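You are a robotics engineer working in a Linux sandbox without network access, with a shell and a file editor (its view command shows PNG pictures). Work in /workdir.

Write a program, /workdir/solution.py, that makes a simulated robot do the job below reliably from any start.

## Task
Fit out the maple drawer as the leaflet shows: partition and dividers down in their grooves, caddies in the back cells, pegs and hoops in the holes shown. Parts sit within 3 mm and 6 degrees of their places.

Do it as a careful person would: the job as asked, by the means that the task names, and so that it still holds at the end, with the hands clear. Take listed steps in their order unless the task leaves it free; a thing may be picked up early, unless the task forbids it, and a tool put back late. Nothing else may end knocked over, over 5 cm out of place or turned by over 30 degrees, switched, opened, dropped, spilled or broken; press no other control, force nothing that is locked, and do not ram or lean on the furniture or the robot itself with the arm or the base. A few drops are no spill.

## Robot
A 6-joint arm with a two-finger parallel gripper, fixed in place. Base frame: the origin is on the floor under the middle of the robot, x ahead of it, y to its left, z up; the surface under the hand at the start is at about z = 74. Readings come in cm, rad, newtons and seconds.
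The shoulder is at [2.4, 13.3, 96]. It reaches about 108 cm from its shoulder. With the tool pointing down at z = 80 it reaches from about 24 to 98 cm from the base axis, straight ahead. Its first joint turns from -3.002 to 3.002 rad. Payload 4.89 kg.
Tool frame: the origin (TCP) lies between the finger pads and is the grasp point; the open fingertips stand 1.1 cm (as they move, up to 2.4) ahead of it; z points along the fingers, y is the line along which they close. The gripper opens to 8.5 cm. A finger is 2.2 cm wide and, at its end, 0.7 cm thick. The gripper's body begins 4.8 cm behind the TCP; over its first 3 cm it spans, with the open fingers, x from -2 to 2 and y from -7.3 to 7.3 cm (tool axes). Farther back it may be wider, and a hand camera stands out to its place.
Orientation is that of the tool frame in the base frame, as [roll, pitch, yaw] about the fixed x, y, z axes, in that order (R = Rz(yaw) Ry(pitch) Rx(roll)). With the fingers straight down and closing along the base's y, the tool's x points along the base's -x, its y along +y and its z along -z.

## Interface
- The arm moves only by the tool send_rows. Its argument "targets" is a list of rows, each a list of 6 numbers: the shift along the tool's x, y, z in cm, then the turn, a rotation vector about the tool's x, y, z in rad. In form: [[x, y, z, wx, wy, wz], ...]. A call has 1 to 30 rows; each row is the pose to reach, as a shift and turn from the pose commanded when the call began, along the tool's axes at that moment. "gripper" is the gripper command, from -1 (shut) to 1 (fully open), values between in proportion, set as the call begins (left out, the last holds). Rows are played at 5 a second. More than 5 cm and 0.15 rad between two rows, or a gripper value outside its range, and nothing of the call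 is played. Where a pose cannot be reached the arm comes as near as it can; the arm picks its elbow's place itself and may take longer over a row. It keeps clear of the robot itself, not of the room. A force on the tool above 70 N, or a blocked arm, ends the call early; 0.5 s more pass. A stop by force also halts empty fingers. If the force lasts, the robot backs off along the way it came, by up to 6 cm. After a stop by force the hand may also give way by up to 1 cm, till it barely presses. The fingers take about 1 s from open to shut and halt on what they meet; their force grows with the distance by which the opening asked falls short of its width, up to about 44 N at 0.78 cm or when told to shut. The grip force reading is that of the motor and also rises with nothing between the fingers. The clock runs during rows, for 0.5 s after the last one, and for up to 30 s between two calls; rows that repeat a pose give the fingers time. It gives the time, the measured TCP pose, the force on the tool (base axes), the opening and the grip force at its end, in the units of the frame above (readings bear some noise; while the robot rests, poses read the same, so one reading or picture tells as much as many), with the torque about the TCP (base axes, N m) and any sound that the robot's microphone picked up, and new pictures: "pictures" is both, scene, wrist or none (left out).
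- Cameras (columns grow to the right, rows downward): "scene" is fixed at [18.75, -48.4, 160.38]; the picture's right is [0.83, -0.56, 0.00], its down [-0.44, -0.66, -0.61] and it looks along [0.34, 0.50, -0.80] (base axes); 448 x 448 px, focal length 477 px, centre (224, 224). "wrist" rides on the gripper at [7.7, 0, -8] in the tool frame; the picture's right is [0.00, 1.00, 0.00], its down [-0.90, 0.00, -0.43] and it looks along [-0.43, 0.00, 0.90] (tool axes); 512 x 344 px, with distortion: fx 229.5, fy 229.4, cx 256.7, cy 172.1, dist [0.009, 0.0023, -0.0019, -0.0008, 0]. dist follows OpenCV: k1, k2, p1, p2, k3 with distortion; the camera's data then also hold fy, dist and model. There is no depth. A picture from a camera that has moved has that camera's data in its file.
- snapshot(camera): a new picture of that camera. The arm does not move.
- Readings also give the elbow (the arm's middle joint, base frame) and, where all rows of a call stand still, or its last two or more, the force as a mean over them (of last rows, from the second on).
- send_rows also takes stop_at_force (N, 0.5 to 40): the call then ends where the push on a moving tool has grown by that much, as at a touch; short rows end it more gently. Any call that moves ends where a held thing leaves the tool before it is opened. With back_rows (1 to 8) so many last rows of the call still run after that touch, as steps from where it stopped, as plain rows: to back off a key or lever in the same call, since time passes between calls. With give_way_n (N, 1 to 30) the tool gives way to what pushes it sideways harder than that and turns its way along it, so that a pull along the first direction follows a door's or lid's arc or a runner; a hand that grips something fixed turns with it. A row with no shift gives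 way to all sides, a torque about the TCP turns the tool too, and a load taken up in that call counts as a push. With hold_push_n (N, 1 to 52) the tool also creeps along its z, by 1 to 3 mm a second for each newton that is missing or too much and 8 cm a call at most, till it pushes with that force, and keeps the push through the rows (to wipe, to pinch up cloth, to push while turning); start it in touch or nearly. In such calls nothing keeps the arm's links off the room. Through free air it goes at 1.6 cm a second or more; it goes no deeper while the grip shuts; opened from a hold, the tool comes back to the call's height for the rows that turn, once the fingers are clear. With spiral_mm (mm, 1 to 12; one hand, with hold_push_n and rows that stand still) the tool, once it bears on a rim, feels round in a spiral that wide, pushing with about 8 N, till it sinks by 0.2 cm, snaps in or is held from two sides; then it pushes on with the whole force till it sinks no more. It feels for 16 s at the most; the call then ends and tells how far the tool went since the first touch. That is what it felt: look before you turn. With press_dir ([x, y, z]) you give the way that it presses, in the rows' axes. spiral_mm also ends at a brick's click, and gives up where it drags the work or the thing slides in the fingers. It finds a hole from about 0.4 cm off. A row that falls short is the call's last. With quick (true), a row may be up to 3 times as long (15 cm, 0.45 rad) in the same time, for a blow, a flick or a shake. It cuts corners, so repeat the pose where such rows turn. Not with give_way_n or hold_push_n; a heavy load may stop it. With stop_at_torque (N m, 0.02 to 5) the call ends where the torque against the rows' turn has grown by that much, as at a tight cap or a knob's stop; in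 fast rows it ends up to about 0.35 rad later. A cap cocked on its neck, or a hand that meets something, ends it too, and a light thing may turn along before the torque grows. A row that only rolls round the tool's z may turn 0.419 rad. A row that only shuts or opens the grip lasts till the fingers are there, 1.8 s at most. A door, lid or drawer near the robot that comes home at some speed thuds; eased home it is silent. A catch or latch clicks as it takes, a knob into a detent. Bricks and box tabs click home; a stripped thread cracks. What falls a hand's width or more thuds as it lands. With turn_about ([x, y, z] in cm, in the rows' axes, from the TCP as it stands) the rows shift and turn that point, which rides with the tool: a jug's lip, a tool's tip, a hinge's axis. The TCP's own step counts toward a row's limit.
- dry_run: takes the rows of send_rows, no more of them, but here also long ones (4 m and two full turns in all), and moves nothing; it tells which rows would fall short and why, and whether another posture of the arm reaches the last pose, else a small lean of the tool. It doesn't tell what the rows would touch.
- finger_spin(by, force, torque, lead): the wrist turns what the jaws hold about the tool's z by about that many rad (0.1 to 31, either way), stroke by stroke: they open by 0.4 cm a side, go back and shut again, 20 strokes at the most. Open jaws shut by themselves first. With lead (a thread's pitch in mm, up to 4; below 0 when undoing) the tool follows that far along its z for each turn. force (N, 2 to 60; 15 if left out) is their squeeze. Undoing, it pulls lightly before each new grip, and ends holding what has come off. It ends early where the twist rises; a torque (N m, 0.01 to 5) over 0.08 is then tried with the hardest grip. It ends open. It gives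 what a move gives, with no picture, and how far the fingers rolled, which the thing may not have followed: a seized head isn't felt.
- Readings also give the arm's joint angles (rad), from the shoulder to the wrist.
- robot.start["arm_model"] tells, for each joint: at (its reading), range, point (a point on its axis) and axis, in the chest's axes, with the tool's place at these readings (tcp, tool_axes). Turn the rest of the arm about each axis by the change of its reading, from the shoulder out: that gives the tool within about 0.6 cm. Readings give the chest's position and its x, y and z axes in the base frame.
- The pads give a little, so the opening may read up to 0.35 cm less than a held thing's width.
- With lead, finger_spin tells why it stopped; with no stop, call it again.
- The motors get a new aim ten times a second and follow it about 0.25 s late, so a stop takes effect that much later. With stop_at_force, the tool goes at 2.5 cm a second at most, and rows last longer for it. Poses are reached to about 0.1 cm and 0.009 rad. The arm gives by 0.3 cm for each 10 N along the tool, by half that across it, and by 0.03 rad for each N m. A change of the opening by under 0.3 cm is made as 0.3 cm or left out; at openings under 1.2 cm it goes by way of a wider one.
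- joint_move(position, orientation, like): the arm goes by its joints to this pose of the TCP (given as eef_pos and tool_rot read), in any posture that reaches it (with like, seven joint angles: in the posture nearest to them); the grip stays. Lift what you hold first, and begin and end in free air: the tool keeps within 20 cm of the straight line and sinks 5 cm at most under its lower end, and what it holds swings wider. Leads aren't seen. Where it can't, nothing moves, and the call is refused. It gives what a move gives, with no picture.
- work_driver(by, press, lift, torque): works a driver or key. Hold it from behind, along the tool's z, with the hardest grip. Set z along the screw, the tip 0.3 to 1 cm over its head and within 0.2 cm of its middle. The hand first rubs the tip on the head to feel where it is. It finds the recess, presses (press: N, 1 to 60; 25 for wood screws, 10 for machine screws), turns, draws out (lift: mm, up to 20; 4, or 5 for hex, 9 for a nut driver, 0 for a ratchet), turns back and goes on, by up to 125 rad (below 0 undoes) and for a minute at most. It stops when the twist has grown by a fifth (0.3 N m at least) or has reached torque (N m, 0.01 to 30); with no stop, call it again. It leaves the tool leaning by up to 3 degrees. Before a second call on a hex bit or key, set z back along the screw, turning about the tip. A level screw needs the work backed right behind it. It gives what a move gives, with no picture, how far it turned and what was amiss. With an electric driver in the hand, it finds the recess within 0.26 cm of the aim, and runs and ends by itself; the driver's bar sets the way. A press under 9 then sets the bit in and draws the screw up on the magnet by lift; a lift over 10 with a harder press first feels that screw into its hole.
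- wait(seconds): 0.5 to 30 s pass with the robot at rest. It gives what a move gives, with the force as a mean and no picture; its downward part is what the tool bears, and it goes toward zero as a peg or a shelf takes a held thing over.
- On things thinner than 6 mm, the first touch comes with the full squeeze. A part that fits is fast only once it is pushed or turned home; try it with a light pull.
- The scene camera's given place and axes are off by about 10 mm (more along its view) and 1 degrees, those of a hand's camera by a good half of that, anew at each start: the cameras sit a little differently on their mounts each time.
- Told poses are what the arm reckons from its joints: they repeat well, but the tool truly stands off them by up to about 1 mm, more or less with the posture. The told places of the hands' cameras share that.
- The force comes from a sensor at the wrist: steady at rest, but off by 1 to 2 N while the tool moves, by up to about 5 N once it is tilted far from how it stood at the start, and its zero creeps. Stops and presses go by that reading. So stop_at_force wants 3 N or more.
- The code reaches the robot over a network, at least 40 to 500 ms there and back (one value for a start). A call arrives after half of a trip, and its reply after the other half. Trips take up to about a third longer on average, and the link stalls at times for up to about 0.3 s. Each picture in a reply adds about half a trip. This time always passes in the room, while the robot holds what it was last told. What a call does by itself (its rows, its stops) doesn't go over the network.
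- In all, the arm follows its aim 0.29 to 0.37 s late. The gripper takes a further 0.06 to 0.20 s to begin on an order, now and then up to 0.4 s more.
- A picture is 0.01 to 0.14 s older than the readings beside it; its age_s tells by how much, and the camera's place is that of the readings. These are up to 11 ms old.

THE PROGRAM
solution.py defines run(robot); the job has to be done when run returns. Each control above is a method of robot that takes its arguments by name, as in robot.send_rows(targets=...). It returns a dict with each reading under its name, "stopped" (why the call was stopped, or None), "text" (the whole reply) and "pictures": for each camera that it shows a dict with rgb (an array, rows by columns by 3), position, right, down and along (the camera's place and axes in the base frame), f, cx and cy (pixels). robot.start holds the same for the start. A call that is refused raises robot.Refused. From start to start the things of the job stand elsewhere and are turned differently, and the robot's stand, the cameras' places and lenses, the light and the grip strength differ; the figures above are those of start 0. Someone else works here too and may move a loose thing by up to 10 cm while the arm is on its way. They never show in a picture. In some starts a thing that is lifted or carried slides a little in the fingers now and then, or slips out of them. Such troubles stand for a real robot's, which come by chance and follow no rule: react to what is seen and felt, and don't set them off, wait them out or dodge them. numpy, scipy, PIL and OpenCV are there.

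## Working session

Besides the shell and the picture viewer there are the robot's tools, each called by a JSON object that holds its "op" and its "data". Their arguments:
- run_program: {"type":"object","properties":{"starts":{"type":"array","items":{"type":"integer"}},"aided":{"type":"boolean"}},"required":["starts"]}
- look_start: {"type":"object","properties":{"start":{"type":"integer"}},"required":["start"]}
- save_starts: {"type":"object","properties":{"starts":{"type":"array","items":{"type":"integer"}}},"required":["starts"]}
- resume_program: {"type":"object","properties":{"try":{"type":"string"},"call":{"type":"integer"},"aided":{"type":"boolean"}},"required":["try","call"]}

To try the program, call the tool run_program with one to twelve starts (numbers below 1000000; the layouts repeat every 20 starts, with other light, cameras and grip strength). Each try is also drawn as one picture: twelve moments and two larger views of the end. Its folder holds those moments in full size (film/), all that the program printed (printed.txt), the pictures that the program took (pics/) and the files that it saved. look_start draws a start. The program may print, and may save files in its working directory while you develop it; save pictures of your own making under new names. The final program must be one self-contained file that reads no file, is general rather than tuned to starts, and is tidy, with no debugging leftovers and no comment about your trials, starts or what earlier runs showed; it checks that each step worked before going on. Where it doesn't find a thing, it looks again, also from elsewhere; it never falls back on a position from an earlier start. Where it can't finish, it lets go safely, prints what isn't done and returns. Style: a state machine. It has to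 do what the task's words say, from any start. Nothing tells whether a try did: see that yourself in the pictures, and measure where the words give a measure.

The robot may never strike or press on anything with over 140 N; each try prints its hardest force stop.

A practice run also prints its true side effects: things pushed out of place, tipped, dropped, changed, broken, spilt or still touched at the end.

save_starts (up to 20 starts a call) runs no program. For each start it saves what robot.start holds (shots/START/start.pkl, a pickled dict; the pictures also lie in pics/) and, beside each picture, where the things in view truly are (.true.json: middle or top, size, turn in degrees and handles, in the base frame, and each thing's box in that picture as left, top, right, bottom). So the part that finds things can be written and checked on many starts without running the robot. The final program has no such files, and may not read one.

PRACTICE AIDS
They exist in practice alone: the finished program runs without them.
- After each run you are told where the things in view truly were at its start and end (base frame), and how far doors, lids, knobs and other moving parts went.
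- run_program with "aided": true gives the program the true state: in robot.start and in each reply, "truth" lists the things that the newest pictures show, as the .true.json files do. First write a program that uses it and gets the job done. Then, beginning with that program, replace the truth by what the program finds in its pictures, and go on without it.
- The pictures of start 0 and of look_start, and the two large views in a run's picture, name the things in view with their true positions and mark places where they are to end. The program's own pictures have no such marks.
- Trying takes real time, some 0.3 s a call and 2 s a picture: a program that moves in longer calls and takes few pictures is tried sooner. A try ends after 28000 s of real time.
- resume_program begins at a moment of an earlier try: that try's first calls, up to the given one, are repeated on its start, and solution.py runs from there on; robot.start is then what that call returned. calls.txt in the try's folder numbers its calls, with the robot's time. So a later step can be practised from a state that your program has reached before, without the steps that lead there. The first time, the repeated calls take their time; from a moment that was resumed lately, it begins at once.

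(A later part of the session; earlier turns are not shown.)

```bash
cd /workdir; cat src/h_plan.py
```

```text
# ------------------------------------------------------------------------------ planning

HOVER, WIDEST = 6.5, 8.5
SIGHT = np.array([-0.3, 0.0, 0.954])
Plan = collections.namedtuple("Plan", "cost part grip pick opening aside", defaults=[None] * 5)
Shove = collections.namedtuple("Shove", "part start end drags")


def fits_round(shape, grip, opening):
    """Whether the open hand stays clear of the shape that it is to grip."""
    hand = hand_shape(round(opening, 1))
    return min(shape.solid.distance(grip.tool(hand.skin)).min(),
               hand.solid.distance(grip.tool.local(shape.skin)).min()) > 0.15


def remembered(items):
    """An iterator whose copies share what has been worked out once."""
    return itertools.tee(items, 1)[0]


class Planner:
    """Chooses grips and ways that the arm reaches and that keep clear of things."""

    def __init__(self, arm, world):
        self.arm, self.world = arm, world

    def strain(self, tool, lift):
        """How far the wrist has to roll for a pose of the tool; infinite if the arm cannot work there."""
        if not all(self.arm.reaches(pose) for pose in (tool, tool.backed(HOVER), tool.raised(lift))):
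            return np.inf
        return 0.04 * self.arm.posture(tool)[1] ** 2

    def crowding(self, tool, widths, obstacles):
        """How near the hand comes to things at a pose and on its way there; infinite if it would touch."""
        gap = np.inf
        for width, back in [(width, 0) for width in widths] + [(max(widths), 2), (max(widths), 5)]:
            gap = min(gap, obstacles.gap(hand_shape(round(width, 1)), tool.backed(back)))
            if gap < 0.1:
                return np.inf
        wrist = self.arm.wrist_points(tool)
        if min(obstacles.solid.distance(wrist).min(), wrist[:, 2].min() - TABLE_Z) < 7.5:
            return np.inf
        return 1.5 * max(1.2 - gap, 0) ** 2

    def best_tool(self, tools, widths, obstacles, lift, bound):
        """The cost and the pose of the best of these tool poses, if it costs less than the bound."""
        best = bound, None
        leans = np.arccos(np.clip([-tool.R[2, 2] for tool in tools], -1, 1))
        costs = 2 * leans ** 2 + 0.5 * leans + [0.08 * (3 - np.sum(tool.R * self.arm.aim.R)) for tool in tools]
        for index in np.argsort(costs):
            tool, cost = tools[index], costs[index]
            if cost < best[0] and leans[index] < 1.3:
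                cost += self.strain(tool, lift)
                cost += self.crowding(tool, widths, obstacles) if cost < best[0] else 0
                best = (cost, tool) if cost < best[0] else best
        return best

    def place(self, part, hold, width, goals, obstacles=None, bound=np.inf):
        """The cost and the tool's pose for putting a part, held this way, on the best of the goals."""
        tools = [goal @ hold.inverse() for goal in goals]
        tools = [tool for tool in tools if tool.R[2] @ CAMERA_ON_TOOL > 3]
        obstacles = obstacles or Obstacles(self.world.things(part))
        return self.best_tool(tools, [min(width + 1, WIDEST)], obstacles, part.kind.entry + 2, bound)

    def take(self, part, pose, grip, obstacles, bound=np.inf):
        """The best plan for closing the fingers on a part in a pose with a given grip; or None."""
        best, tools = Plan(bound), [pose @ way @ grip.tool for way in part.kind.sames]
        for spare, extra in ((2.0, 0.0), (1.1, 0.8)):
            opening, least = min(grip.width + spare, WIDEST), grip.cost + extra
            if least < best.cost:
                cost, tool = self.best_tool(tools, [opening, grip.width], obstacles, 3, best.cost - least)
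                if tool and fits_round(part.shape, grip, opening):
                    best = Plan(least + cost, part, grip, tool, opening)
        return best if best.part else None

    def pick(self, part, goals, grips, pose=None):
        """The best plan for taking a part, as it is or from another pose, to one of the goals; or None."""
        best, obstacles = Plan(np.inf), Obstacles(self.world.things(part))
        for grip in grips:
            plan = grip.cost < best.cost and self.take(part, pose or part.pose, grip, obstacles, best.cost)
            if plan:
                cost, end = self.place(part, grip.tool.inverse(), grip.width, goals, obstacles, best.cost - plan.cost)
                best = plan._replace(cost=plan.cost + cost) if end else best
        return best if best.part else None

    def berths(self, part):
        """Poses in the places that parts came from: as supplied, and for a board in the rack also on its end."""
        shape, others = part.shape, Obstacles(self.world.things(part)[2:])
        slots = [slot for owner, slot in self.world.berths if abs(owner.size[1] - shape.size[1]) < 0.1]
        upright = [shape.lying(axes) for axes in HALF_TURNS[:2]]
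        if part.kind not in BOARDS:
            return [slot @ pose for slot in slots for pose in upright if others.gap(shape, slot.raised(1.8) @ pose) > 0.7], []
        slots = sorted(slots, key=lambda slot: -others.gap(shape, slot.raised(1) @ upright[0]))[:1]
        on_end = [shape.lying(QUARTER_TURNS[3] @ axes).shifted(end * X) for axes in HALF_TURNS for end in (-6.4, 6.4)]
        return [[slot @ pose for slot in slots for pose in poses if others.gap(shape, slot @ pose) > 0.7]
                for poses in (upright, on_end)]

    def clearings(self, part):
        """Poses of a part that lies on the table, at the two places with the most room around them."""
        table, obstacles, poses = self.world.table, Obstacles(self.world.things(part)), []
        points = table.points[np.abs(norm((table.points - self.arm.shoulder)[..., :2]) - 60) < 17]
        room = np.minimum(0.7 * table.room(points), obstacles.solid.distance(points + 0.5 * UP))
        for _ in range(2):
            point = points[room.argmax()]
            room[norm(points - point) < 20] = 0
            poses += [level(*point, yaw) @ part.shape.lying(axes)
                      for axes in part.kind.lies for yaw in np.arange(8) * np.pi / 4]
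        return [pose for pose in poses if obstacles.gap(part.shape, pose.raised(1.0)) > 0.95
                and table.room(pose(part.shape.skin)).min() > 2]

    def asides(self, part):
        """Yields lists of poses to put a part down in: those one move from its slot, two moves, then any others."""
        kind, (upright, on_end), clearings = part.kind, self.berths(part), self.clearings(part)

        def leading_to(ends, grips, poses):
            return [pose @ way for pose in poses if ends and self.pick(part, ends, grips, pose) for way in kind.sames]

        goals, ready = self.world.goals(self.world.next_slot(part)), []
        for poses in (upright, on_end if kind in BOARDS else clearings):
            poses = leading_to(goals, kind.grips, poses)
            ready += poses
            yield poses
        yield on_end if kind in BOARDS else leading_to(ready, kind.all_grips, clearings * (kind is not PEGS))
        yield [pose @ way for pose in clearings for way in kind.sames]

    def detour(self, part, asides, pose=None):
        """A plan for putting a part aside, as it is or from another pose; or None."""
        obstacles = Obstacles(self.world.things(part))
        grips = [grip for grip in part.kind.all_grips if self.take(part, pose or part.pose, grip, obstacles)]
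        for poses in copy.copy(asides) if grips else []:
            plan = poses and self.pick(part, poses, grips, pose)
            if plan:
                return plan._replace(aside=poses)
        return None

    def slides(self, part, way, things=None):
        """Whether a part can go this way without pressing into what it touches or meeting anything else."""
        for thing in self.world.things(part) if things is None else things:
            obstacle = Obstacles([thing], -np.inf)
            gaps = [obstacle.gap(part.shape, part.pose.shifted(shift)) for shift in spaced(0 * way, way, 0.6)]
            if min(gaps) < (0.4 if gaps[0] > 0.7 else min(gaps[0], 0) - 0.25):
                return False
        return True

    def neighbours(self, part):
        """The caddies, hoops and pegs near a part that may be moved for its sake, the nearest first."""
        gaps = {other: other.shape.solid.distance(other.pose.local(part.pose(part.shape.skin))).min()
                for other in self.world.parts if other.kind in (CADDIES, HOOPS, PEGS) and other is not part
                and (self.world.in_drawer(part) or not other.slot)}
        return [other for other in sorted(gaps, key=gaps.get) if gaps[other] < 9]

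    def put_away(self, parts):
        """A plan for putting one of these parts aside, the first that can be; or None."""
        return next(filter(None, (self.detour(part, remembered(self.asides(part))) for part in parts)), None)

    def make_room(self, part, method):
        """A plan for putting aside a neighbour, so that a method of the planner will work for the part; or None."""
        near = self.neighbours(part)
        for count in range(len(near)):
            if method(Planner(self.arm, self.world.without(near[:count + 1]))):
                return self.put_away(near[count::-1])
        return None

    def passes(self, start, end, obstacles):
        """Whether the shut hand can go straight from one pose to another."""
        return all(self.strain(pose, 0) + self.crowding(pose, [0.0], obstacles) < np.inf
                   for pose in [start] + self.arm.between(start, end, 1.5, 1))

    def roll(self, part):
        """A plan for rolling a flat peg away from what it lies against, as far as the fingertips stay on it; or None."""
        if part.kind is not PEGS or abs(part.pose.R[2, 2]) > 0.15:
            return None
        obstacles, axis = Obstacles(self.world.things(part)), part.pose.R[:, 2]
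        ways = [side * unit(cross(axis, UP)) for side in (-1, 1)]
        room = [sum(self.slides(part, length * way) for length in (1.0, 2.5, 5.0)) for way in ways]
        way = ways[np.argmax(room)]
        for behind, lean, shift, half in itertools.product((1.9, 1.3, 0.8), (0, 0.15, 0.3), (0, -1.5, 1.5), (0, np.pi)):
            tilt = turn(lean * cross(UP, way))
            touch = Frame(part.pose(PEG.pivot) + shift * axis + tilt @ ((1.1 - behind) * way + 0.98 * UP),
                          tilt @ hand_axes(np.arctan2(way[1], way[0]) + half)).backed(tip_reach(0))
            end = touch.shifted(2 * (behind - 0.15) * way)
            if max(room) and self.passes(touch, end, obstacles):
                return Shove(part, touch.backed(1.2), end.backed(1.2), True)
        return None

    def stroke(self, part, way, drags):
        """A plan for moving a part this way with the shut fingers, pushing from behind or dragging from above."""
        obstacles, alone = Obstacles(self.world.things(part)), Obstacles([(part.shape, part.pose)])
        hand, heading, toward = hand_shape(0.0), np.arctan2(way[1], way[0]), -UP if drags else unit(way)
        for lean, depth, quarter in itertools.product((0, 0.28, -0.28), (0.7, 0.2), (1, 3, 0, 2)):
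            axes = turn(lean * toward) @ hand_axes(heading + quarter * np.pi / 2)
            tool = Frame(part.pose(part.shape.pivot), axes).backed(tip_reach(0) - depth)
            poses = (tool.shifted(-back * toward) for back in np.arange(16, 0, -0.3))
            touch = next((pose for pose in poses if alone.gap(hand, pose) < 0.1), tool)
            start, end = touch.shifted(-1.2 * toward), touch.shifted(way)
            if self.passes(start, end, obstacles):
                return Shove(part, start, end, drags)
        return None

    def climb(self, part):
        """A plan for dragging a board that lies tilted against something low up onto it; or None."""
        upward = part.pose.R[:, 2] * np.sign(part.pose.R[2, 2])
        if part.kind in BOARDS and 0.3 < upward[2] < 0.8 and self.slides(part, 3 * upward):
            return self.stroke(part, 4 * upward, True)
        return None

    def shoves(self, part):
        """Yields plans for moving a part along the ground, each with the pose that it leads to."""
        longest = part.pose.R[:, part.shape.size.argmax()]
        flat = part.kind in BOARDS and abs(part.pose.R[2, 1]) > 0.55
        for eighths, length in itertools.product(((0, 4), (2, 6, 1, 3, 5, 7)), (6.0, 9.5, 13.0)):
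            for eighth in eighths:
                way = length * spin(np.arctan2(longest[1], longest[0]) + eighth * np.pi / 4) @ X
                if self.world.table.room(part.middle[None] + way)[0] > 7 and self.slides(part, way):
                    shove = self.stroke(part, way, False) or flat and self.stroke(part, way, True)
                    if shove:
                        yield shove, part.pose.shifted(way)

    def options(self, part):
        """Yields a plan for a part, or None, for each way of getting at it, from the simplest on."""
        slot, asides, shoves = self.world.next_slot(part), remembered(self.asides(part)), remembered(self.shoves(part))
        yield part.askew and self.put_away(other for other in self.neighbours(part)
                                           if not self.slides(part, 8 * UP, [(other.shape, other.pose)]))
        yield slot is self.world.empty_slots()[0] and self.pick(part, self.world.goals(slot), part.kind.grips)
        yield self.detour(part, asides)
        yield next((shove for shove, pose in copy.copy(shoves) if self.detour(part, asides, pose)), None)
        yield self.make_room(part, lambda planner: planner.detour(part, asides))
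        yield self.roll(part) or self.make_room(part, lambda planner: planner.roll(part))
        others = [shove for shove, _ in shoves]
        yield self.climb(part) or others and others[RANDOM.integers(len(others))]

    def plan(self, parts):
        """The simplest plan for one of these parts. Those in the drawer come first, those under others last."""
        def urgency(part):
            return not self.world.in_drawer(part), not self.slides(part, 6 * UP)

        parts = sorted(parts, key=lambda part: (urgency(part), not part.askew, norm(part.middle - self.world.drawer.p)))
        for _, group in itertools.groupby(parts, urgency):
            group = list(group)  #dev
            for rank, plans in enumerate(itertools.zip_longest(*map(self.options, group))):
                log("   chose", rank, *["%s %s %s" % (p.middle, p.pose.R[2], bool(q)) for p, q in zip(group, plans) if q or rank and p.askew])  #dev
                if any(plans):
                    return next(filter(None, plans))
        return None

    def route(self, end, held=None):
        """Waypoints that take the hand, and a part in it, over everything to a pose."""
        start, obstacles = self.arm.aim, Obstacles(self.world.things(held))
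        body = np.concatenate([hand_shape(width).skin for width in (0.0, WIDEST)])
        if held:
            body = np.concatenate([body, self.arm.pose.local(held.pose(held.shape.skin))])
        height = min(start.p[2], end.p[2])
        for _ in range(4):
            over = [self.arm.drawn_in(pose.at_height(max(height, pose.p[2]))) for pose in (start, end)]
            path = [over[0]] + self.arm.between(*over, 2.0, 0.1)
            rises = [pose.p[2] + obstacles.rise(pose(body)) + 2.6 for pose in path]
            if all(rise < pose.p[2] + 0.3 for rise, pose in zip(rises, path)):
                break
            height = max(rises)
        return over

    def viewpoint(self, eye, target, yaw):
        """A pose of the tool that puts the camera at the eye, or as near as it gets, looking at the target."""
        inward = unit((self.arm.shoulder - eye) * [1, 1, 0])
        for way in range(0, 60, 2):
            place, axes = eye + way * inward, hand_axes(yaw)
            sight, wanted = axes @ SIGHT, unit(target - place)
            axes = turn(unit(cross(sight, wanted)) * angle(sight, wanted)) @ axes
            pose = Frame(place - axes @ CAMERA_ON_TOOL, axes)
            if self.arm.reaches(pose, 1.5):
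                return pose
        return None
```

```bash
cd /workdir; cat src/i_job.py
```

```text
# ------------------------------------------------------------------------------ the job

# Camera places, points to look at and yaws of the hand that cover the table within the arm's reach.
SURVEY = [((48, 15, 124), (60, 15), 0), ((36, -24, 114), (42, -22), -0.3), ((55, -6, 112), (58, -8), -1.5),
          ((58, -32, 112), (61, -38), -1.5), ((66, -28, 112), (83, -28), -0.3), ((68, 6, 114), (88, 2), 0),
          ((70, 30, 112), (68, 42), 1.4), ((46, 54, 112), (60, 44), 0.3)]
CLOSE_VIEWS = [((0, -8, 25), 1.4), ((-12, 0, 23), 0), ((0, -3, 25), -1.4)]
WIGGLES = (0.14, 0.22, 0.32)


class Stuck(Exception):
    """The job cannot go on."""


class Job:
    """The state machine. Each state is a method that returns the next state, or None at the end."""

    def __init__(self, robot):
        self.robot, self.arm, self.world = robot, Arm(robot), World()
        self.planner = Planner(self.arm, self.world)
        self.tries = collections.Counter()
        self.slot = self.part = self.plan = self.aside = self.hold = self.target = None
        self.sighting, self.first_hold, self.loose = [], None, False

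    def run(self):
        state = self.survey
        try:
            while state:
                self.robot.tag = state.__name__; log("%6.1f" % self.arm.reply["clock"], state.__name__, self.slot.name if self.slot else "", self.arm.pose.p, "w", self.arm.width)  #dev
                state = state()
        except (Stuck, self.robot.Refused) as trouble:
            self.give_up(trouble)

    # Helpers of the states.

    def count(self, what, most):
        """Count another try at something for the present slot."""
        key = what, SLOTS.index(self.slot) if self.slot else None
        self.tries[key] += 1
        if self.tries[key] > most:
            raise Stuck(f"could not {what}")
        return self.tries[key]

    def picture(self):
        reply = {**self.arm.reply, **self.robot.snapshot(camera="wrist")}
        set_truth(reply)  #dev
        return View(reply, self.world.lens)

    def holding(self):
        """Whether the part is still in the fingers; it is taken to move with them."""
        if self.hold:
            self.part.pose = self.arm.pose @ self.hold
        return bool(self.hold) and self.arm.width > 0.25

    def travel(self, end, width=None):
        first, second = self.planner.route(end, self.part if self.holding() else None)
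        return self.arm.move(first, first, second, end, rest=2, width=width)

    def look_from(self, eye, target, yaw):
        pose = self.planner.viewpoint(np.array(eye, float), np.array(target, float), yaw)
        if pose:
            self.travel(self.planner.route(pose, self.part if self.holding() else None)[1])
        return self.picture()

    def look_over_table(self, attempt=1):
        shift = np.array([-4, 5, 3]) * (attempt - 1)
        return [self.look_from(eye + shift, (*target, PEGBOARD_Z), yaw) for eye, target, yaw in SURVEY]

    def look_around(self, point, radius, height, count=4):
        heading = self.arm.posture(Frame(point, DOWN))[0]
        target = np.r_[point[:2], max(point[2], TABLE_Z + 3)]
        yaws = heading + np.linspace(-2.3, 2.3, count) * (1 if self.arm.split(self.arm.aim)[6] < heading else -1)
        return [self.look_from(target + spin(yaw) @ [-radius, 0, height], target, yaw) for yaw in yaws]

    def let_go(self):
        self.hold = None
        self.arm.jaws(min(self.arm.width + 1.0, WIDEST))
        self.arm.move(self.arm.aim.backed(2), self.arm.aim.backed(HOVER + 1), stride=2.0, rest=2)

    def lose(self):
        """Forget the part. One that has slipped out of the fingers did so a little way back, and has fallen."""
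        log("   LOSE", self.arm.pose.p, self.arm.reply["stopped"], self.arm.reply.get("heard"))  #dev
        if self.hold:
            back = (self.plan.pick.p - self.arm.pose.p) * [1, 1, 0]
            self.part.pose = self.part.pose.shifted(unit(back) * min(norm(back), 5)).at_height(TABLE_Z)
        self.hold = None
        self.world.forget(self.part)
        return self.search

    def height(self):
        """How far the held part is above its goal."""
        return self.arm.pose.p[2] - self.target.p[2]

    def goals(self):
        return self.aside or self.world.goals(self.slot)

    def aim_at(self, goals):
        """Set the tool's target for the held part from what is known now; False if there is none."""
        self.hold = self.arm.pose.inverse() @ self.part.pose
        self.target = self.planner.place(self.part, self.hold, self.arm.width, goals)[1]
        return bool(self.target)

    def aim_aside(self):
        """Set a target for putting the held part down, to take it anew; False if there is none."""
        self.aside = next((poses for poses in self.planner.asides(self.part) if poses and self.aim_at(poses)), None)
        return bool(self.aside)

    def measure(self):
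        """Look at the held part and the drawer together; False if the part is gone or the drawer has moved."""
        if not self.holding():
            return False
        view = self.picture()
        self.world.track_held(self.part, view, self.loose)
        found = self.world.track_drawer([view])
        return (self.aim_at([nearest(self.goals(), self.part.pose)]) or self.aim_at(self.goals())) and found

    def plumb(self):
        """Make up for what is still wrong with the tool's turn, so that the part's lowest end comes down true."""
        shape, pose = self.part.shape, self.target @ self.hold
        foot = self.hold(shape.middle - np.abs(pose.R[2]) @ shape.size / 2 * pose.R[2])
        self.target = Frame(self.target(foot) - self.arm.pose.R @ foot, self.arm.aim.R)

    def wiggle(self, radius):
        """Circle with a light push on the part, so that it drops over the edge that it has caught on."""
        middle, hold = self.arm.aim.at_height(self.arm.pose.p[2] - 0.2) @ self.hold, self.hold.inverse()
        twist = radius / 20 * (self.part.kind in (HOOPS, CADDIES))
        poses = [Frame(middle.p + spin(phase) @ [radius, 0, 0], spin(twist * np.sin(2 * phase)) @ middle.R) @ hold
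                 for phase in np.linspace(0, 2.5 * np.pi, 11)]
        self.arm.play([middle @ hold] + poses + [middle @ hold])

    # The states.

    def survey(self):
        """Look over the table, learn the camera from the pegboard, and find all things."""
        attempt = self.count("find the drawer", 3)
        views = self.look_over_table(attempt)
        guesses = [guess for view in views for guess in grid_guesses(view, 1)]
        if not guesses:
            return self.survey
        grid = max(guesses, key=lambda guess: len(guess[1].holes))[0].p
        views += [self.look_from(grid + offset, grid, yaw) for offset, yaw in CLOSE_VIEWS]
        self.world.lens.mount = np.zeros(6)
        self.world.drawer = calibrate(views, self.world.lens)
        if not self.world.drawer:
            return self.survey
        log("  mount", self.world.lens.mount, "drawer", self.world.drawer.p, self.world.drawer.yaw)  #dev
        self.world.table = Table(views)
        self.world.update(views[:len(SURVEY) + 1])
        self.world.table.add(self.world.things())
        self.world.berths += [(HOOP, part.pose @ Frame(HOOP.foot)) for part in self.world.parts
                              if part.kind is HOOPS and not part.askew]
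        return self.choose

    def choose(self):
        """Choose a part, and how to take it: one that has fallen into the drawer, or one for the leaflet's next step."""
        world = self.world
        if not world.empty_slots():
            return self.inspect
        loose = [part for part in world.parts if not part.slot and part.kind not in FIXTURES]
        self.slot = ([world.next_slot(part) for part in loose if world.in_drawer(part)] + world.empty_slots())[0]
        parts = [part for part in loose if part.kind is self.slot.kind]
        self.plan = self.planner.plan(parts)
        if not self.plan:
            world.lost.update({part.kind: part.middle for part in parts[:1]})
            return self.search
        self.part, self.slot, self.tries["misses"] = self.plan.part, world.next_slot(self.plan.part), 0
        if isinstance(self.plan, Shove):
            return self.shove
        self.aside = self.plan.aside
        return self.approach

    def shove(self):
        """Push or drag a fallen part, which the fingers cannot get round, clear of its neighbours."""
        self.count(f"push the {self.slot.name} clear", 6)
        arm, (part, start, end, drags) = self.arm, self.plan
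        way = (end.p - start.p) * [1, 1, 0]
        self.travel(start.backed(HOVER), 0)
        if arm.feel(start):
            if not drags:
                arm.move(end, stride=0.25, stop_at_force=8)
            elif not arm.feel(start.backed(-2.5), 4):
                arm.play(arm.between(arm.aim, arm.aim.shifted(way), max(0.2, norm(way) / 29), 1), hold_push_n=4)
            log("   shoved", drags, arm.pose.p - start.p, end.p - start.p, arm.force, (arm.reply["stopped"] or "")[:50])  #dev
            part.pose = part.pose.shifted((arm.pose.p - start.p) * [1, 1, 0])
            arm.move(arm.aim.shifted(UP if drags else -unit(way)))
        arm.move(arm.aim.backed(HOVER), stride=2.0)
        return self.lose()

    def search(self):
        """Look again for what is missing: first where it was last seen, then everywhere."""
        attempt = self.count(f"find a {self.slot.name} that can be taken", 12)
        point, misses = self.world.lost.get(self.slot.kind), self.tries["misses"]
        if point is None or misses % 3 == 2:
            self.world.update(self.look_over_table(1 + attempt % 2))
        else:
            self.world.update(self.look_around(point, *((13, 29, 4), (9, 24, 5))[misses % 3]), point)
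        self.tries["misses"] += 1
        return self.choose

    def approach(self):
        """Hover over the part and see where it is now."""
        self.count(f"get at the {self.slot.name}", 16)
        log("   plan cost %.2f" % self.plan.cost, "grip", self.plan.grip.tool.p, "lean %.2f" % angle(self.plan.pick.R[:, 2], -UP), "open", self.plan.opening, "roll %.2f" % self.arm.posture(self.plan.pick)[1])  #dev
        self.travel(self.plan.pick.backed(HOVER), self.plan.opening)
        self.sighting = [self.picture()]
        if not self.world.track(self.part, self.sighting):
            return self.lose()
        grips = self.part.kind.all_grips if self.aside else self.part.kind.grips
        before, self.plan = self.plan, self.planner.pick(self.part, self.goals(), grips)
        if not self.plan:
            return self.choose
        change = before.pick.step_to(self.plan.pick)
        return self.grasp if norm(change[:3]) < 1.5 and norm(change[3:]) < 0.3 else self.approach

    def grasp(self):
        """Put the fingers round the part, check that it is between them, and close them."""
        arm, part, pick = self.arm, self.part, self.plan.pick
        arm.move(pick.backed(4.0), pick.backed(3.0), stride=2.0, rest=0, width=self.plan.opening)
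        arm.feel(pick)
        log("   at pick", arm.pose.step_to(pick) * [1, 1, 1, 1e3, 1e3, 1e3], (arm.reply["stopped"] or "")[:60])  #dev
        seen = self.world.track(part, [self.picture()], self.sighting, 0.3)
        step = min((arm.pose.step_to(part.pose @ way @ self.plan.grip.tool) for way in part.kind.sames), key=norm)
        if not seen or (np.abs(step[:3]) > [0.6, 0.4, 0.5]).any():
            arm.move(arm.aim.backed(HOVER), stride=2.0)
            return self.choose if seen else self.lose()
        arm.jaws(0)
        log("   closed", arm.width, "step", step)  #dev
        if abs(arm.width - self.plan.grip.width) > 0.35:
            arm.jaws(self.plan.opening)
            arm.move(arm.aim.backed(HOVER), stride=2.0)
            return self.lose()
        self.hold = self.first_hold = Frame().nudged(step * [1, 0, 1, 0, 1, 0]) @ self.plan.grip.tool.inverse()
        self.loose, part.views, part.slot = arm.width > 5 if part.kind in BOARDS else part.askew, [], None
        return self.carry

    def carry(self):
        """Lift the part and take it to above its goal."""
        self.count(f"carry the {self.slot.name}", 24)
        if self.holding() and (self.aim_at(self.goals()) or self.aim_aside()):
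            step = self.arm.pose.step_to(self.target)
            if not self.aside and norm(step[:2]) < 0.5 and abs(step[2]) < 1.5 and norm(step[3:]) < 0.1:
                return self.insert
            self.arm.move(self.arm.aim.raised(2.0), stride=1.2, rest=0)
        if self.holding() and self.target:
            self.travel(self.planner.route(self.target.raised(self.part.kind.entry + 2.5), self.part)[1])
        if not self.holding():
            return self.lose()
        if not self.target:
            raise Stuck(f"could not bring the {self.slot.name} to its place")
        pinned = self.part.kind is HOOPS and (self.target @ self.hold).R[2, 2] > 0.9
        return self.carry if self.arm.stopped else self.set_aside if self.aside and not pinned else self.align

    def set_aside(self):
        """Put the part down by feel, to take it anew with a better grip. A board has to drop into the rack's slot."""
        arm, part = self.arm, self.part
        self.measure()
        if self.holding() and self.target:
            arm.move(self.target.at_height(arm.aim.p[2]), self.target.raised(4.0), stride=2.0, rest=0)
            arm.settle(self.target.raised(2.8), 0.006)
            self.measure()
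        if not (self.holding() and self.target):
            return self.carry
        self.plumb()
        for offset in (0, 0.25, -0.25, 0.5, -0.5):
            aim = self.target.shifted(offset * (self.target @ self.hold).R[:, 1])
            arm.move(arm.aim.at_height(aim.p[2] + 2.5), aim.raised(2.5), stride=1.0)
            arm.feel(aim.raised(-1.0), 4)
            log("   aside %.2f" % self.height(), part.pose.R[2], arm.force, (arm.reply["stopped"] or "")[:50])  #dev
            if not self.holding():
                return self.lose()
            if self.height() < 0.8 or part.kind not in BOARDS:
                self.let_go()
                part.views = [self.picture()]
                seen = self.world.track(part, self.look_around(part.middle, 13, 29, 3))
                return self.choose if seen else self.lose()
        return self.carry

    def align(self):
        """Bring the part just above its place, by what the camera shows of both."""
        self.count(f"line up the {self.slot.name}", 16)
        tolerances = [0.008, 0.008, self.part.kind.play]
        for attempt in range(4):
            if not self.measure():
                return self.reorient if self.holding() else self.lose()
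            hover = self.target.raised(self.part.kind.entry + 1.2)
            log("   off", hover.p - self.arm.pose.p, turn_vector(hover.R @ self.arm.pose.R.T) * 1e3)  #dev
            near = norm(hover.p - self.arm.pose.p) < 0.3
            if attempt and near and (attempt > 1 or self.arm.turned_as(hover, tolerances)):
                break
            if self.height() > self.part.kind.entry + 3.5:
                self.arm.move(hover.at_height(self.arm.aim.p[2]), hover.raised(1.0), stride=2.0, rest=0)
            if not self.holding() or not self.arm.settle(hover, tolerances):
                return self.carry
        return self.insert

    def reorient(self):
        """Look for the drawer from higher up, with the part in the hand."""
        self.count(f"find the drawer for the {self.slot.name}", 3)
        views = self.look_around(self.world.drawer([0, 6, 0]), 12, 36)
        if self.holding() and not self.world.track_drawer(views):
            self.world.find_drawer(views)
        return self.carry

    def insert(self):
        """Lower the part by feel, and search in small circles where it catches."""
        arm, kind = self.arm, self.part.kind
        attempt = self.count(f"get the {self.slot.name} down into its place", 10)
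        self.plumb()
        arm.move(self.target.raised(min(self.height(), kind.entry + 0.7)), rest=0)
        if kind in BOARDS and attempt > 1 and self.height() > kind.entry:
            arm.move(self.target.raised(kind.entry), stride=0.3, rest=2)
            self.wiggle(WIGGLES[(attempt - 2) % 3])
        for caught in range(4):
            arm.feel(arm.aim.at_height(self.target.p[2] - 0.5), 4 + 2 * caught)
            log("   down %.2f" % self.height(), (arm.pose.p - self.target.p)[:2], arm.force, arm.reply["wrist_torque"], (arm.reply["stopped"] or "")[:50])  #dev
            if not self.holding():
                return self.lose()
            if self.height() < (1.5 if kind.entry > 1.5 else 0.28 if caught < 3 else 0.65):
                if kind is PEGS and caught and not self.world.sits(self.part, self.slot, [self.picture()]):
                    break
                return self.centre
            if caught == 3 or kind in BOARDS and self.height() > 3.6:
                break
            if kind is PEGS or kind is HOOPS and caught == 1:
                arm.play([arm.aim] * 10, hold_push_n=10, spiral_mm=3 + caught, press_dir=list(-arm.aim.R[2]))
            else:
                self.wiggle(WIGGLES[caught])
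            log("   searched %.2f" % self.height(), (arm.pose.p - self.target.p)[:2], arm.force, arm.reply["wrist_torque"], (arm.reply["stopped"] or "")[:70])  #dev
        arm.move(arm.aim.at_height(self.target.p[2] + kind.entry + 3), stride=1.0, rest=2)
        if kind not in BOARDS:
            self.hold, self.loose = self.first_hold, not self.loose
        return self.lose() if not self.holding() else self.straighten if kind in BOARDS else self.align

    def straighten(self):
        """Press a board that has caught, and so may have swung in the fingers, lightly onto the drawer's flat rim."""
        arm, part = self.arm, self.part
        rims = [self.world.drawer @ rim.raised(part.shape.size[2]) @ way for rim in RIMS for way in BOTH_WAYS]
        if self.aim_at(rims) and arm.move(self.target.raised(3.0), stride=3.0):
            arm.feel(self.target.raised(-2.0), 12)
            arm.move(arm.aim.raised(-0.2), rest=3)
            log("   on rim %.2f" % self.height(), arm.force, (arm.reply["stopped"] or "")[:50])  #dev
            if self.holding():
                self.hold = arm.pose.inverse() @ part.pose.at_height(rims[0].p[2] - 0.1)
        if self.holding() and self.count(f"straighten the {self.slot.name}", 9) % 3 == 0:
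            self.aim_aside()
        return self.carry

    def centre(self):
        """Slide a board in its grooves till its notches are where the cross dividers will come down."""
        arm, world = self.arm, self.world
        for _ in range(4 * (self.part.kind in (PARTITIONS, LONGS))):
            views = [self.picture()]
            if not (self.holding() and world.track_drawer(views)):
                break
            shift = world.drawer.local(world.fit_seated(self.part, self.slot, views).p)[0]
            log("   centre %.2f" % shift)  #dev
            if abs(shift) < 0.05:
                break
            aim = arm.aim.shifted(-np.clip(shift, -0.25, 0.25) * world.drawer.R[:, 0])
            arm.move(aim.raised(0.5), aim, stride=0.5, rest=2)
        return self.release if self.holding() else self.lose()

    def release(self):
        """Let go, back off, and check that the part sits in its place."""
        self.let_go()
        views = [self.picture()]
        self.world.track_drawer(views)
        if self.aside:
            self.part.pose = nearest(self.aside, self.part.pose)
            return self.choose if self.world.track(self.part, views) else self.lose()
        if not self.world.sits(self.part, self.slot, views):
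            return self.lose()
        self.world.seat(self.part, self.slot)
        return self.choose

    def inspect(self):
        """Look at the finished drawer from four sides, and go back to whatever is out of place."""
        self.count("get all parts to stay in their places", 3)
        middle = self.world.drawer([0, 9, 0])
        self.world.update(self.look_around(middle, 12, 31), middle)
        if self.world.empty_slots():
            return self.choose
        print("All parts sit in their places.")
        return None

    def give_up(self, trouble):
        """Put down what the hand holds, draw back, and tell what is left to do."""
        log("GIVE UP", trouble)  #dev
        if self.holding():
            self.arm.feel(self.arm.aim.at_height(TABLE_Z + 2.5))
            self.let_go()
        self.arm.move(self.arm.drawn_in(self.arm.aim.at_height(max(self.arm.aim.p[2], TABLE_Z + 22))))
        left = collections.Counter(slot.name for slot in self.world.empty_slots())
        print(f"Stopped: {trouble}. Not in place:", ", ".join(f"{count} x {name}" for name, count in left.items()))


def run(robot):
    Job(robot).run()
```

```bash
cd /workdir; cat dev/lg.sh dev/ev.sh dev/v8.py dev/vw.py dev/devlog.py dev/tail.py dev/set_s.py dev/lib.py; dev/lg.sh 020_start137 850 1110 175 | grep -v "drawer edges\|sits\| or sup"
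```

```text
#!/bin/bash
# lg.sh RUN t0 t1 [width]: log lines between two clock times
awk -v a=$2 -v b=$3 '/^ *[0-9]+\.[0-9] /{t=$1} t>=a&&t<=b' /workdir/runs/$1/log.txt | sed 's/  */ /g' | cut -c1-${4:-170}
#!/bin/bash
# ev.sh BATCH: unusual events per start
for d in /workdir/runs/$1_*; do echo "== $(basename $d)"; awk '/^ *[0-9]+\.[0-9] /{t=$1; st=$2; nm=$3; if(st=="search"||st=="shove"||st=="set_aside"||st=="straighten"||st=="reorient") printf "%d:%s(%s) ",t,st,nm} /LOSE/{printf "[LOSE in %s%s] ",st,($0~/left the tool/?" slip":"")} /GIVE UP/{printf "GIVEUP "} /DROPPED/{printf "DROP "} END{print ""}' $d/log.txt; done
from vw import *
run=sys.argv[1]; ts=[float(t) for t in sys.argv[2:]]
Vs,D=views(run)
print([(round(v.t),v.tag[:2]) for v in Vs if min(ts)-5<v.t<max(ts)+5])
sheet([overlay(at(run,t),[],sc=1,text='%.0f %s'%(at(run,t).t,at(run,t).tag),gain=1.3) for t in ts],2)
from lib import *
import functools
@functools.lru_cache(None)
def views(run):
    C=load(run); lens=Lens(); Vs=[]; last=C[0][2]
    for i,(n,k,r,t) in enumerate(C):
        if n=='send_rows' and 'clock' in r: last=r
        if 'wrist' in (r.get('pictures') or {}) and n!='start':
            v=View({**last,**r},lens); v.i,v.tag,v.t,v.truth=i,t,last['clock'],r.get('truth'); Vs.append(v)
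    D=calibrate([v for v in Vs if v.tag in ('survey','calib')],lens)
    return Vs,D
def at(run,t):
    Vs,D=views(run); return min(Vs,key=lambda v:abs(v.t-t))
def filled(D,n=15):
    W=World(); W.drawer=D
    for s in SLOTS[:n]:
        p=Part(s.kind,D@s.pose); p.slot=s; W.parts.append(p)
    return W


# ---- development only
np.set_printoptions(precision=2, suppress=True, linewidth=250)
LOG = None
TRUTH = {}
def log(*a):
    global LOG
    LOG = LOG or open("log.txt", "w")
    print(*a, file=LOG, flush=True)
def nm(part):
    return {PARTITIONS: "partition", LONGS: "long", CROSSES: "cross", CADDIES: "caddy", HOOPS: "hoop", PEGS: "peg", FIXTURES[0]: "leaflet", FIXTURES[1]: "board"}[part.kind]
def set_truth(reply):
    T = reply.get("truth", [])
    T = T["things"] if isinstance(T, dict) else T
    for t in T:
        TRUTH[(t["name"], tuple(t["centre"]))] = reply["clock"]
def terr(part, pose):
    p = pose(part.shape.middle)
    c = [(np.array(k[1]), t) for k, t in TRUTH.items() if nm(part) in k[0]]
    return p - min(c, key=lambda e: norm(e[0] - p) - 0.01 * e[1])[0] if c else np.zeros(3)


# ---- development only
import pickle, time, traceback
class Recorder:
    def __init__(s, robot):
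        s._r = robot; s.start = robot.start; s.Refused = robot.Refused; s.tag = ""; s.n = -1
        s.k = 0; s.f = open("calls0.pks", "wb"); s.put("start", {}, robot.start)
    def put(s, name, kw, r):
        if s.f.tell() > 3e7: s.k += 1; s.f = open("calls%d.pks" % s.k, "wb")
        s.n += 1; pickle.dump((name, kw, r, s.tag), s.f); s.f.flush()
    def __getattr__(s, name):
        f = getattr(s._r, name)
        def call(**kw):
            try:
                r = f(**kw)
            except Exception as e:
                s.put(name, kw, {"refused": str(e)}); raise
            s.put(name, kw, r); return r
        return call
_run = run
def run(robot):
    try:
        _run(Recorder(robot))
    except Exception:
        print(traceback.format_exc()[-900:])
DROP_SETS = [[5, 6, 7], [8, 9], [10], [11, 12], [13, 14]]
import sys,glob,os,warnings; sys.path[:0]=['/workdir/dev']
from rec import load
for _f in ('a_base','b_arm','b2_shapes','c_camera','d_fit','e_drawer','f_search','g_world','h_plan','i_job'):
    if os.path.exists(f'/workdir/src/{_f}.py'): exec(compile(open(f'/workdir/src/{_f}.py').read(),_f+'.py','exec'))
exec(open('/workdir/dev/devlog.py').read()); LOG=sys.stdout
np.set_printoptions(precision=2,suppress=True,linewidth=200)
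H24=np.array([[(i-2.5)*4.0,(1.5-j)*4.3,0] for i in range(6) for j in range(4)])
def calib(C):
    mount=np.zeros(6); b=[t for t in C[1][2]['truth'] if 'drawer' in t['name']][0]
    D=level(*b["centre"][:2],76.2,np.radians(b["yaw"]+90))@level(1.9,-10.05,0)
    idx=[i for i in range(45) if C[i][2].get('pictures') and C[i][3]=='partition:carry']
    V=[View(C[i][2],mount) for i in [1,2,3,4,5,6]+idx[:1]]; S=[dark_spots(v.rgb) for v in V]
    for gate in (1.6,.5,.4):
        G=D(H24); obs=[]
        for v,sp in zip(V,S):
            d=norm(G[:,None]-v.on_plane(sp[:,:2],D.p[2])[None]); m=np.where(d.min(1)<gate)[0]; obs.append((m,sp[d.argmin(1)[m],:2]))
        def res(x):
            mount[:]=x[4:]; G=level(*x[:4])(H24); return np.concatenate([(v.project(G[m])-h).ravel() for v,(m,h) in zip(V,obs)])
        x=least_squares(res,np.r_[D.p,D.yaw,mount],loss='soft_l1',f_scale=.3).x; res(x); D=level(*x[:4])
    return mount,D
def overlay(v,items,sc=2,box=None,screen=None,mask=False,text='',gain=1):
    im=np.clip(v.rgb[:,:,::-1]*float(gain),0,255).astype(np.uint8)
    im=cv2.resize(im,None,fx=sc,fy=sc,interpolation=cv2.INTER_CUBIC)
    if mask:
        cs,_=cv2.findContours(cv2.resize(v.free,None,fx=sc,fy=sc,interpolation=0),cv2.RETR_LIST,cv2.CHAIN_APPROX_NONE); cv2.drawContours(im,cs,-1,(255,0,255),1)
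    for k,(sh,p) in enumerate(items):
        _,px,_=seen_outline(v,sh,p,screen or Solid())
        for q in px: cv2.circle(im,tuple(np.round(((q+.5)*sc-.5)*8).astype(int).tolist()),8,[(0,255,0),(0,255,255),(255,255,0)][k%3],-1,cv2.LINE_AA,3)
    if box is not None:
        x,y,w,h=[int(b*sc) for b in box]; im=cv2.copyMakeBorder(im,h,h,w,w,0)[y+h:y+2*h,x+w:x+2*w].copy()
    cv2.putText(im,text,(3,14),0,.45,(0,255,255),1)
    return im
def sheet(ims,cols,name='/workdir/dev/t.png'):
    ims=list(ims)
    while len(ims)%cols: ims.append(ims[0]*0)
    cv2.imwrite(name,np.vstack([np.hstack(ims[i:i+cols]) for i in range(0,len(ims),cols)]))
def tpose(t):
    n=t['name']; y=np.radians(t['yaw']); c=t['centre']
    if 'peg' in n and t['tilt']>45: return Frame(c,spin(y+np.pi/2)@turn([0,np.pi/2,0]))@Frame([0,0,3.75])
    return level(c[0],c[1],t['foot_top_z'][1]-0.72*('hoop' in n),y)
def tshape(t):
    n=t['name']
    for k,s in (('partition',PARTITION),('long',LONG_DIVIDER),('cross',CROSS_DIVIDER),('caddy',CADDY),('hoop',HOOP),('peg',PEG)):
        if k in n: return s
 856.8 search hoop [56.81 -0.22 95.89] w 0.0
 track board sup 0.82 n 345 step [-0.04 0.01 0.02] 0.001 err [0. 0. 0.]
 track peg sup 0.81 n 171 step [ 0.01 0.02 -0. ] 0.000 err [-0.05 0.03 -0.02]
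 track peg sup 0.85 n 264 step [0.02 0.01 0.01] 0.001 err [-0.01 0.04 -0.04]
 track leaflet sup 0.82 n 125 step [-0.11 -0.04 0.01] 0.005 err [0. 0. 0.]
 find hoop False 0.32,0.23/13.5
 find hoop True
 876.9 choose hoop [62.57 -2.82 98.89] w 0.0
 876.9 search hoop [62.57 -2.82 98.89] w 0.0
 track board sup 0.88 n 416 step [ 0.02 -0. 0. ] 0.002 err [0. 0. 0.]
 track peg sup 0.80 n 218 step [ 0.03 -0.01 0.01] 0.000 err [-0.03 0.02 -0.02]
 track peg sup 0.83 n 295 step [0.02 0.01 0.01] 0.001 err [ 0.01 0.05 -0.03]
 track leaflet sup 0.85 n 95 step [0.03 0. 0.01] 0.002 err [0. 0. 0.]
 find hoop False 0.29,0.28/12.3
 find hoop True 0.60,0.39/0.1* 0.64,0.25/0.1* 0.38,0.34/1.7*
 find hoop True 0.64,0.25/0.1*
 906.4 choose hoop [58.95 -5.78 93.46] w 0.0
 chose 0
 chose 1 [57.04 0.03 80.27] [-0.08 0.11 0.99] True [61.17 -0.62 80.25] [-0.07 -0.1 0.99] True
 906.4 approach hoop [58.95 -5.78 93.46] w 0.0
 plan cost 8.80 grip [-6.45 1.09 -1.3 ] lean 0.60 open 2.6 roll 2.75
 track hoop sup 0.56 n 213 step [-0.01 -0. 0.01] 0.006 err [-0.05 0.04 -0.02]
 932.3 grasp hoop [52.31 -5.51 88.65] w 2.59
 at pick [-0.01 -0.03 -0.03 1.08 0.3 -3.72] 
 track hoop sup 0.50 n 126 step [ 0.02 0. -0.01] 0.002 err [-0.04 0.04 -0.03]
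 closed 0.6 step [ 0. -0.03 -0.02 0. -0. -0. ]
 941.2 carry hoop [55.86 -6.16 83.22] w 0.6
 945.7 align hoop [59.69 -6.74 94.25] w 0.6
 held hoop *0.57 [-0.14 -0.03 0.09 15.55] 0.48 [0.64 0.11 0.06 0.24] 0.58 [-0.79 0.02 1.08 0.2 ] 0.65 [-0.01 -0.06 0.19 63.3 ] err [-0. 0. -0.1]
 off [ 0.09 -0.05 -9.84] [ 6.78 17.49 3.91]
 held hoop 0.57 [ 0.07 -0.07 0.08 -13.8 ] 0.58 [ 0.26 -0.02 -0.06 0.19] *0.71 [-1.03 -0.07 1.34 -0.19] 0.74 [-1.18 0.03 1.5 6.76] err [-0.47 0.42 -0.09]
 951.2 reorient hoop [59.62 -6.75 84.4 ] w 0.6
 973.7 carry hoop [ 57.28 2.24 105.14] w 0.6
 987.6 align hoop [ 67.13 -17.37 95.34] w 0.6
 held hoop *0.55 [ 0.11 -0.11 0.1 -36.44] 0.58 [ 0.5 -0.03 -0.07 0.3 ] 0.52 [-1.44 0.01 1.54 -0.92] 0.58 [ -0.35 -0.04 0.72 -43.17] err [-0.03 -0.24 -1.92]
 off [ 0.11 0.05 -9.99] [ 0.68 33.47 -6.52]
 held hoop *0.55 [-0.02 -0.03 0.01 -4.43] 0.62 [ 0.25 0. -0.02 0.46] 0.55 [-0.22 -0.01 0.24 -0.04] 0.57 [-0.62 0.02 0.72 -3.49] err [-0.09 -0.21 -1.86]
 off [-0. 0.02 -0.01] [1.4 5.88 1.08]
 993.1 insert hoop [ 67.23 -17.31 85.38] w 0.6
 down -0.49 [0.1 0.05] [-0.8 1.2 0.2] [-0.13, -0.15, 0.13] 
 998.5 centre hoop [ 67.28 -17.23 82.78] w 0.6
 998.5 release hoop [ 67.28 -17.23 82.78] w 0.6
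 track hoop sup 0.17 n 221 step [-0.15 -0.22 0. ] 0.015 err [-0.16 -0.2 -0.08]
 LOSE [ 72.19 -17.28 88.35] None None
1003.0 search hoop [ 72.19 -17.28 88.35] w 1.61
 track board sup 0.86 n 495 step [-0.07 -0. 0.01] 0.003 err [0. 0. 0.]
 track peg sup 0.83 n 338 step [-0.01 -0. 0.01] 0.000 err [-0.05 0.03 -0.08]
 track peg sup 0.79 n 272 step [-0. -0.03 0.01] 0.000 err [ 0. 0.01 -0.02]
 track leaflet sup 0.76 n 130 step [ 0. -0.01 0. ] 0.005 err [0. 0. 0.]
 track hoop sup 0.35 n 550 step [-0.01 -0. 0.01] 0.001 err [ 0.27 -0.32 0.45]
 find hoop True 0.70,-0.01/0.1*
1026.8 choose hoop [ 70.25 -22.89 100.95] w 1.61
1026.8 search hoop [ 70.25 -22.89 100.95] w 1.61
 track board sup 0.77 n 317 step [0.02 0.03 0.01] 0.002 err [0. 0. 0.]
 track leaflet sup 0.85 n 149 step [-0.01 -0. 0.01] 0.004 err [0. 0. 0.]
1058.4 choose hoop [61.62 -1.39 96.68] w 1.61
1058.4 search hoop [61.62 -1.39 96.68] w 1.61
 track board sup 0.82 n 484 step [ 0.03 -0.05 -0.03] 0.002 err [0. 0. 0.]
 track peg sup 0.85 n 488 step [ 0.02 -0.02 -0.01] 0.000 err [-0.04 0.01 -0.09]
 track peg sup 0.85 n 279 step [-0.04 -0.01 -0.01] 0.001 err [-0.07 0.01 -0.03]
 track peg sup 0.85 n 235 step [-0.01 -0.01 0. ] 0.000 err [-0.02 -0.01 -0.04]
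 track peg sup 0.82 n 282 step [-0.05 -0.01 -0.01] 0.001 err [-0.05 0.01 -0.03]
 track leaflet sup 0.81 n 324 step [-0.07 -0.02 -0.01] 0.005 err [0. 0. 0.]
 find hoop False 0.37,0.09/13.8
 find hoop True
1108.1 choose hoop [ 54.03 52.85 104.44] w 1.61
1108.1 search hoop [ 54.03 52.85 104.44] w 1.61
GIVE UP could not find a hoop that can be taken
```

```bash
cd /workdir/dev; export OMP_NUM_THREADS=1 OPENBLAS_NUM_THREADS=1; dev=1; ./lg.sh 020_start137 790 858 175 | grep -v "drawer edges\|sits\| or sup"; python v8.py 020_start137 932 938 946 951 988 1020; ls ../runs/020_start137 ../runs/020_start137/film | head -50
```

```text
 792.8 align hoop [60.8 -0.31 94.91] w 1.44
 held hoop *0.58 [ 0.01 -0.03 0. 0.92] 0.61 [ 0.06 -0.03 0. -1.61] 0.65 [ 0.01 -0.03 0.15 0.4 ] err [0.04 0.01 0.03]
 off [ 0.05 -0. -8.35] [-0.78 1.33 6.16]
 held hoop *0.57 [-0.01 0.07 0. -1.12] 0.65 [-0.09 0.06 -0. 2.33] 0.57 [-0.06 -0.08 0.17 0.26] err [ 0.03 -0. -0.01]
 off [ 0.11 0. -0.02] [-0.79 15.12 5.53]
 held hoop *0.51 [-0.01 0.01 0. -1.15] 0.60 [ 0.03 0.01 0. -1.94] 0.61 [-0.04 0.01 0.14 -0.28] err [ 0.02 -0.01 -0.02]
 off [ 0.08 0.01 -0.01] [-1.03 6.13 -3.96]
 800.5 insert hoop [60.84 -0.34 86.57] w 1.39
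 down 0.85 [-0. -0.03] [ 0.5 -0.9 -1.4] [-0.24, -0.1, 0.04] stopped in row 4: the force on the tool changed by
 searched 0.86 [-0.02 -0.02] [ 1.5 -1.6 2.6] [-0.19, -0.14, 0.0] 
 down 0.80 [ 0.02 -0.08] [ 0.6 -2.4 -0.1] [-0.28, -0.03, 0.03] stopped in row 3: the force on the tool changed by
 searched 0.25 [-0.06 -0.66] [0.14 0.11 7.61] [0.04, -0.08, 0.06] 
 down 0.14 [-0.13 -0.67] [-0.1 -0.3 -0.5] [-0.06, 0.0, 0.0] stopped in row 3: the force on the tool changed by
 829.0 centre hoop [60.73 -1.01 84.6 ] w 1.39
 829.0 release hoop [60.73 -1.01 84.6 ] w 1.39
 833.5 choose hoop [60.85 -1.32 92.17] w 2.33
 chose 0
 chose 1 [ 65.98 -23.96 79.02] [-0. 0. 1.] True
 833.5 approach hoop [60.85 -1.32 92.17] w 2.33
 plan cost 0.32 grip [0. 0. 1.02] lean 0.00 open 3.4299999999999997 roll -2.16
 track hoop sup 0.66 n 155 step [-0.01 0.01 0. ] 0.012 err [-0.04 0.06 -0.08]
 838.2 grasp hoop [ 66.07 -23.94 90.23] w 3.41
 at pick [ 0.01 0. -0.08 -2.21 -0.01 0.2 ] 
 track hoop sup 0.65 n 144 step [-0. 0. -0.] 0.003 err [-0.05 0.06 -0.08]
 closed 1.39 step [ 0.01 0. -0.07 -0.01 0. 0. ]
 846.4 carry hoop [ 66. -23.92 83.68] w 1.39
 DROPPED hoop [56.81 -0.22 95.89] 7 6
 LOSE [56.81 -0.22 95.89] None None
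 856.8 search hoop [56.81 -0.22 95.89] w 0.0
 track board sup 0.82 n 345 step [-0.04 0.01 0.02] 0.001 err [0. 0. 0.]
 track peg sup 0.81 n 171 step [ 0.01 0.02 -0. ] 0.000 err [-0.05 0.03 -0.02]
 track peg sup 0.85 n 264 step [0.02 0.01 0.01] 0.001 err [-0.01 0.04 -0.04]
 track leaflet sup 0.82 n 125 step [-0.11 -0.04 0.01] 0.005 err [0. 0. 0.]
 find hoop False 0.32,0.23/13.5
 find hoop True
[(932, 'ap'), (938, 'gr'), (946, 'al'), (951, 'al'), (957, 're'), (963, 're'), (968, 're'), (974, 're'), (988, 'al'), (993, 'al'), (1003, 're'), (1010, 'se'), (1016, 'se'), (1021, 'se')]
../runs/020_start137:
calls.txt
calls0.pks
calls1.pks
calls2.pks
calls3.pks
film
film.png
log.txt
pics
printed.txt
solution.py

../runs/020_start137/film:
00_0s.png
01_38s.png
02_105s.png
03_150s.png
04_222s.png
05_314s.png
06_522s.png
07_727s.png
08_946s.png
09_1108s.png
10_1331s.png
11_1505s.png
```

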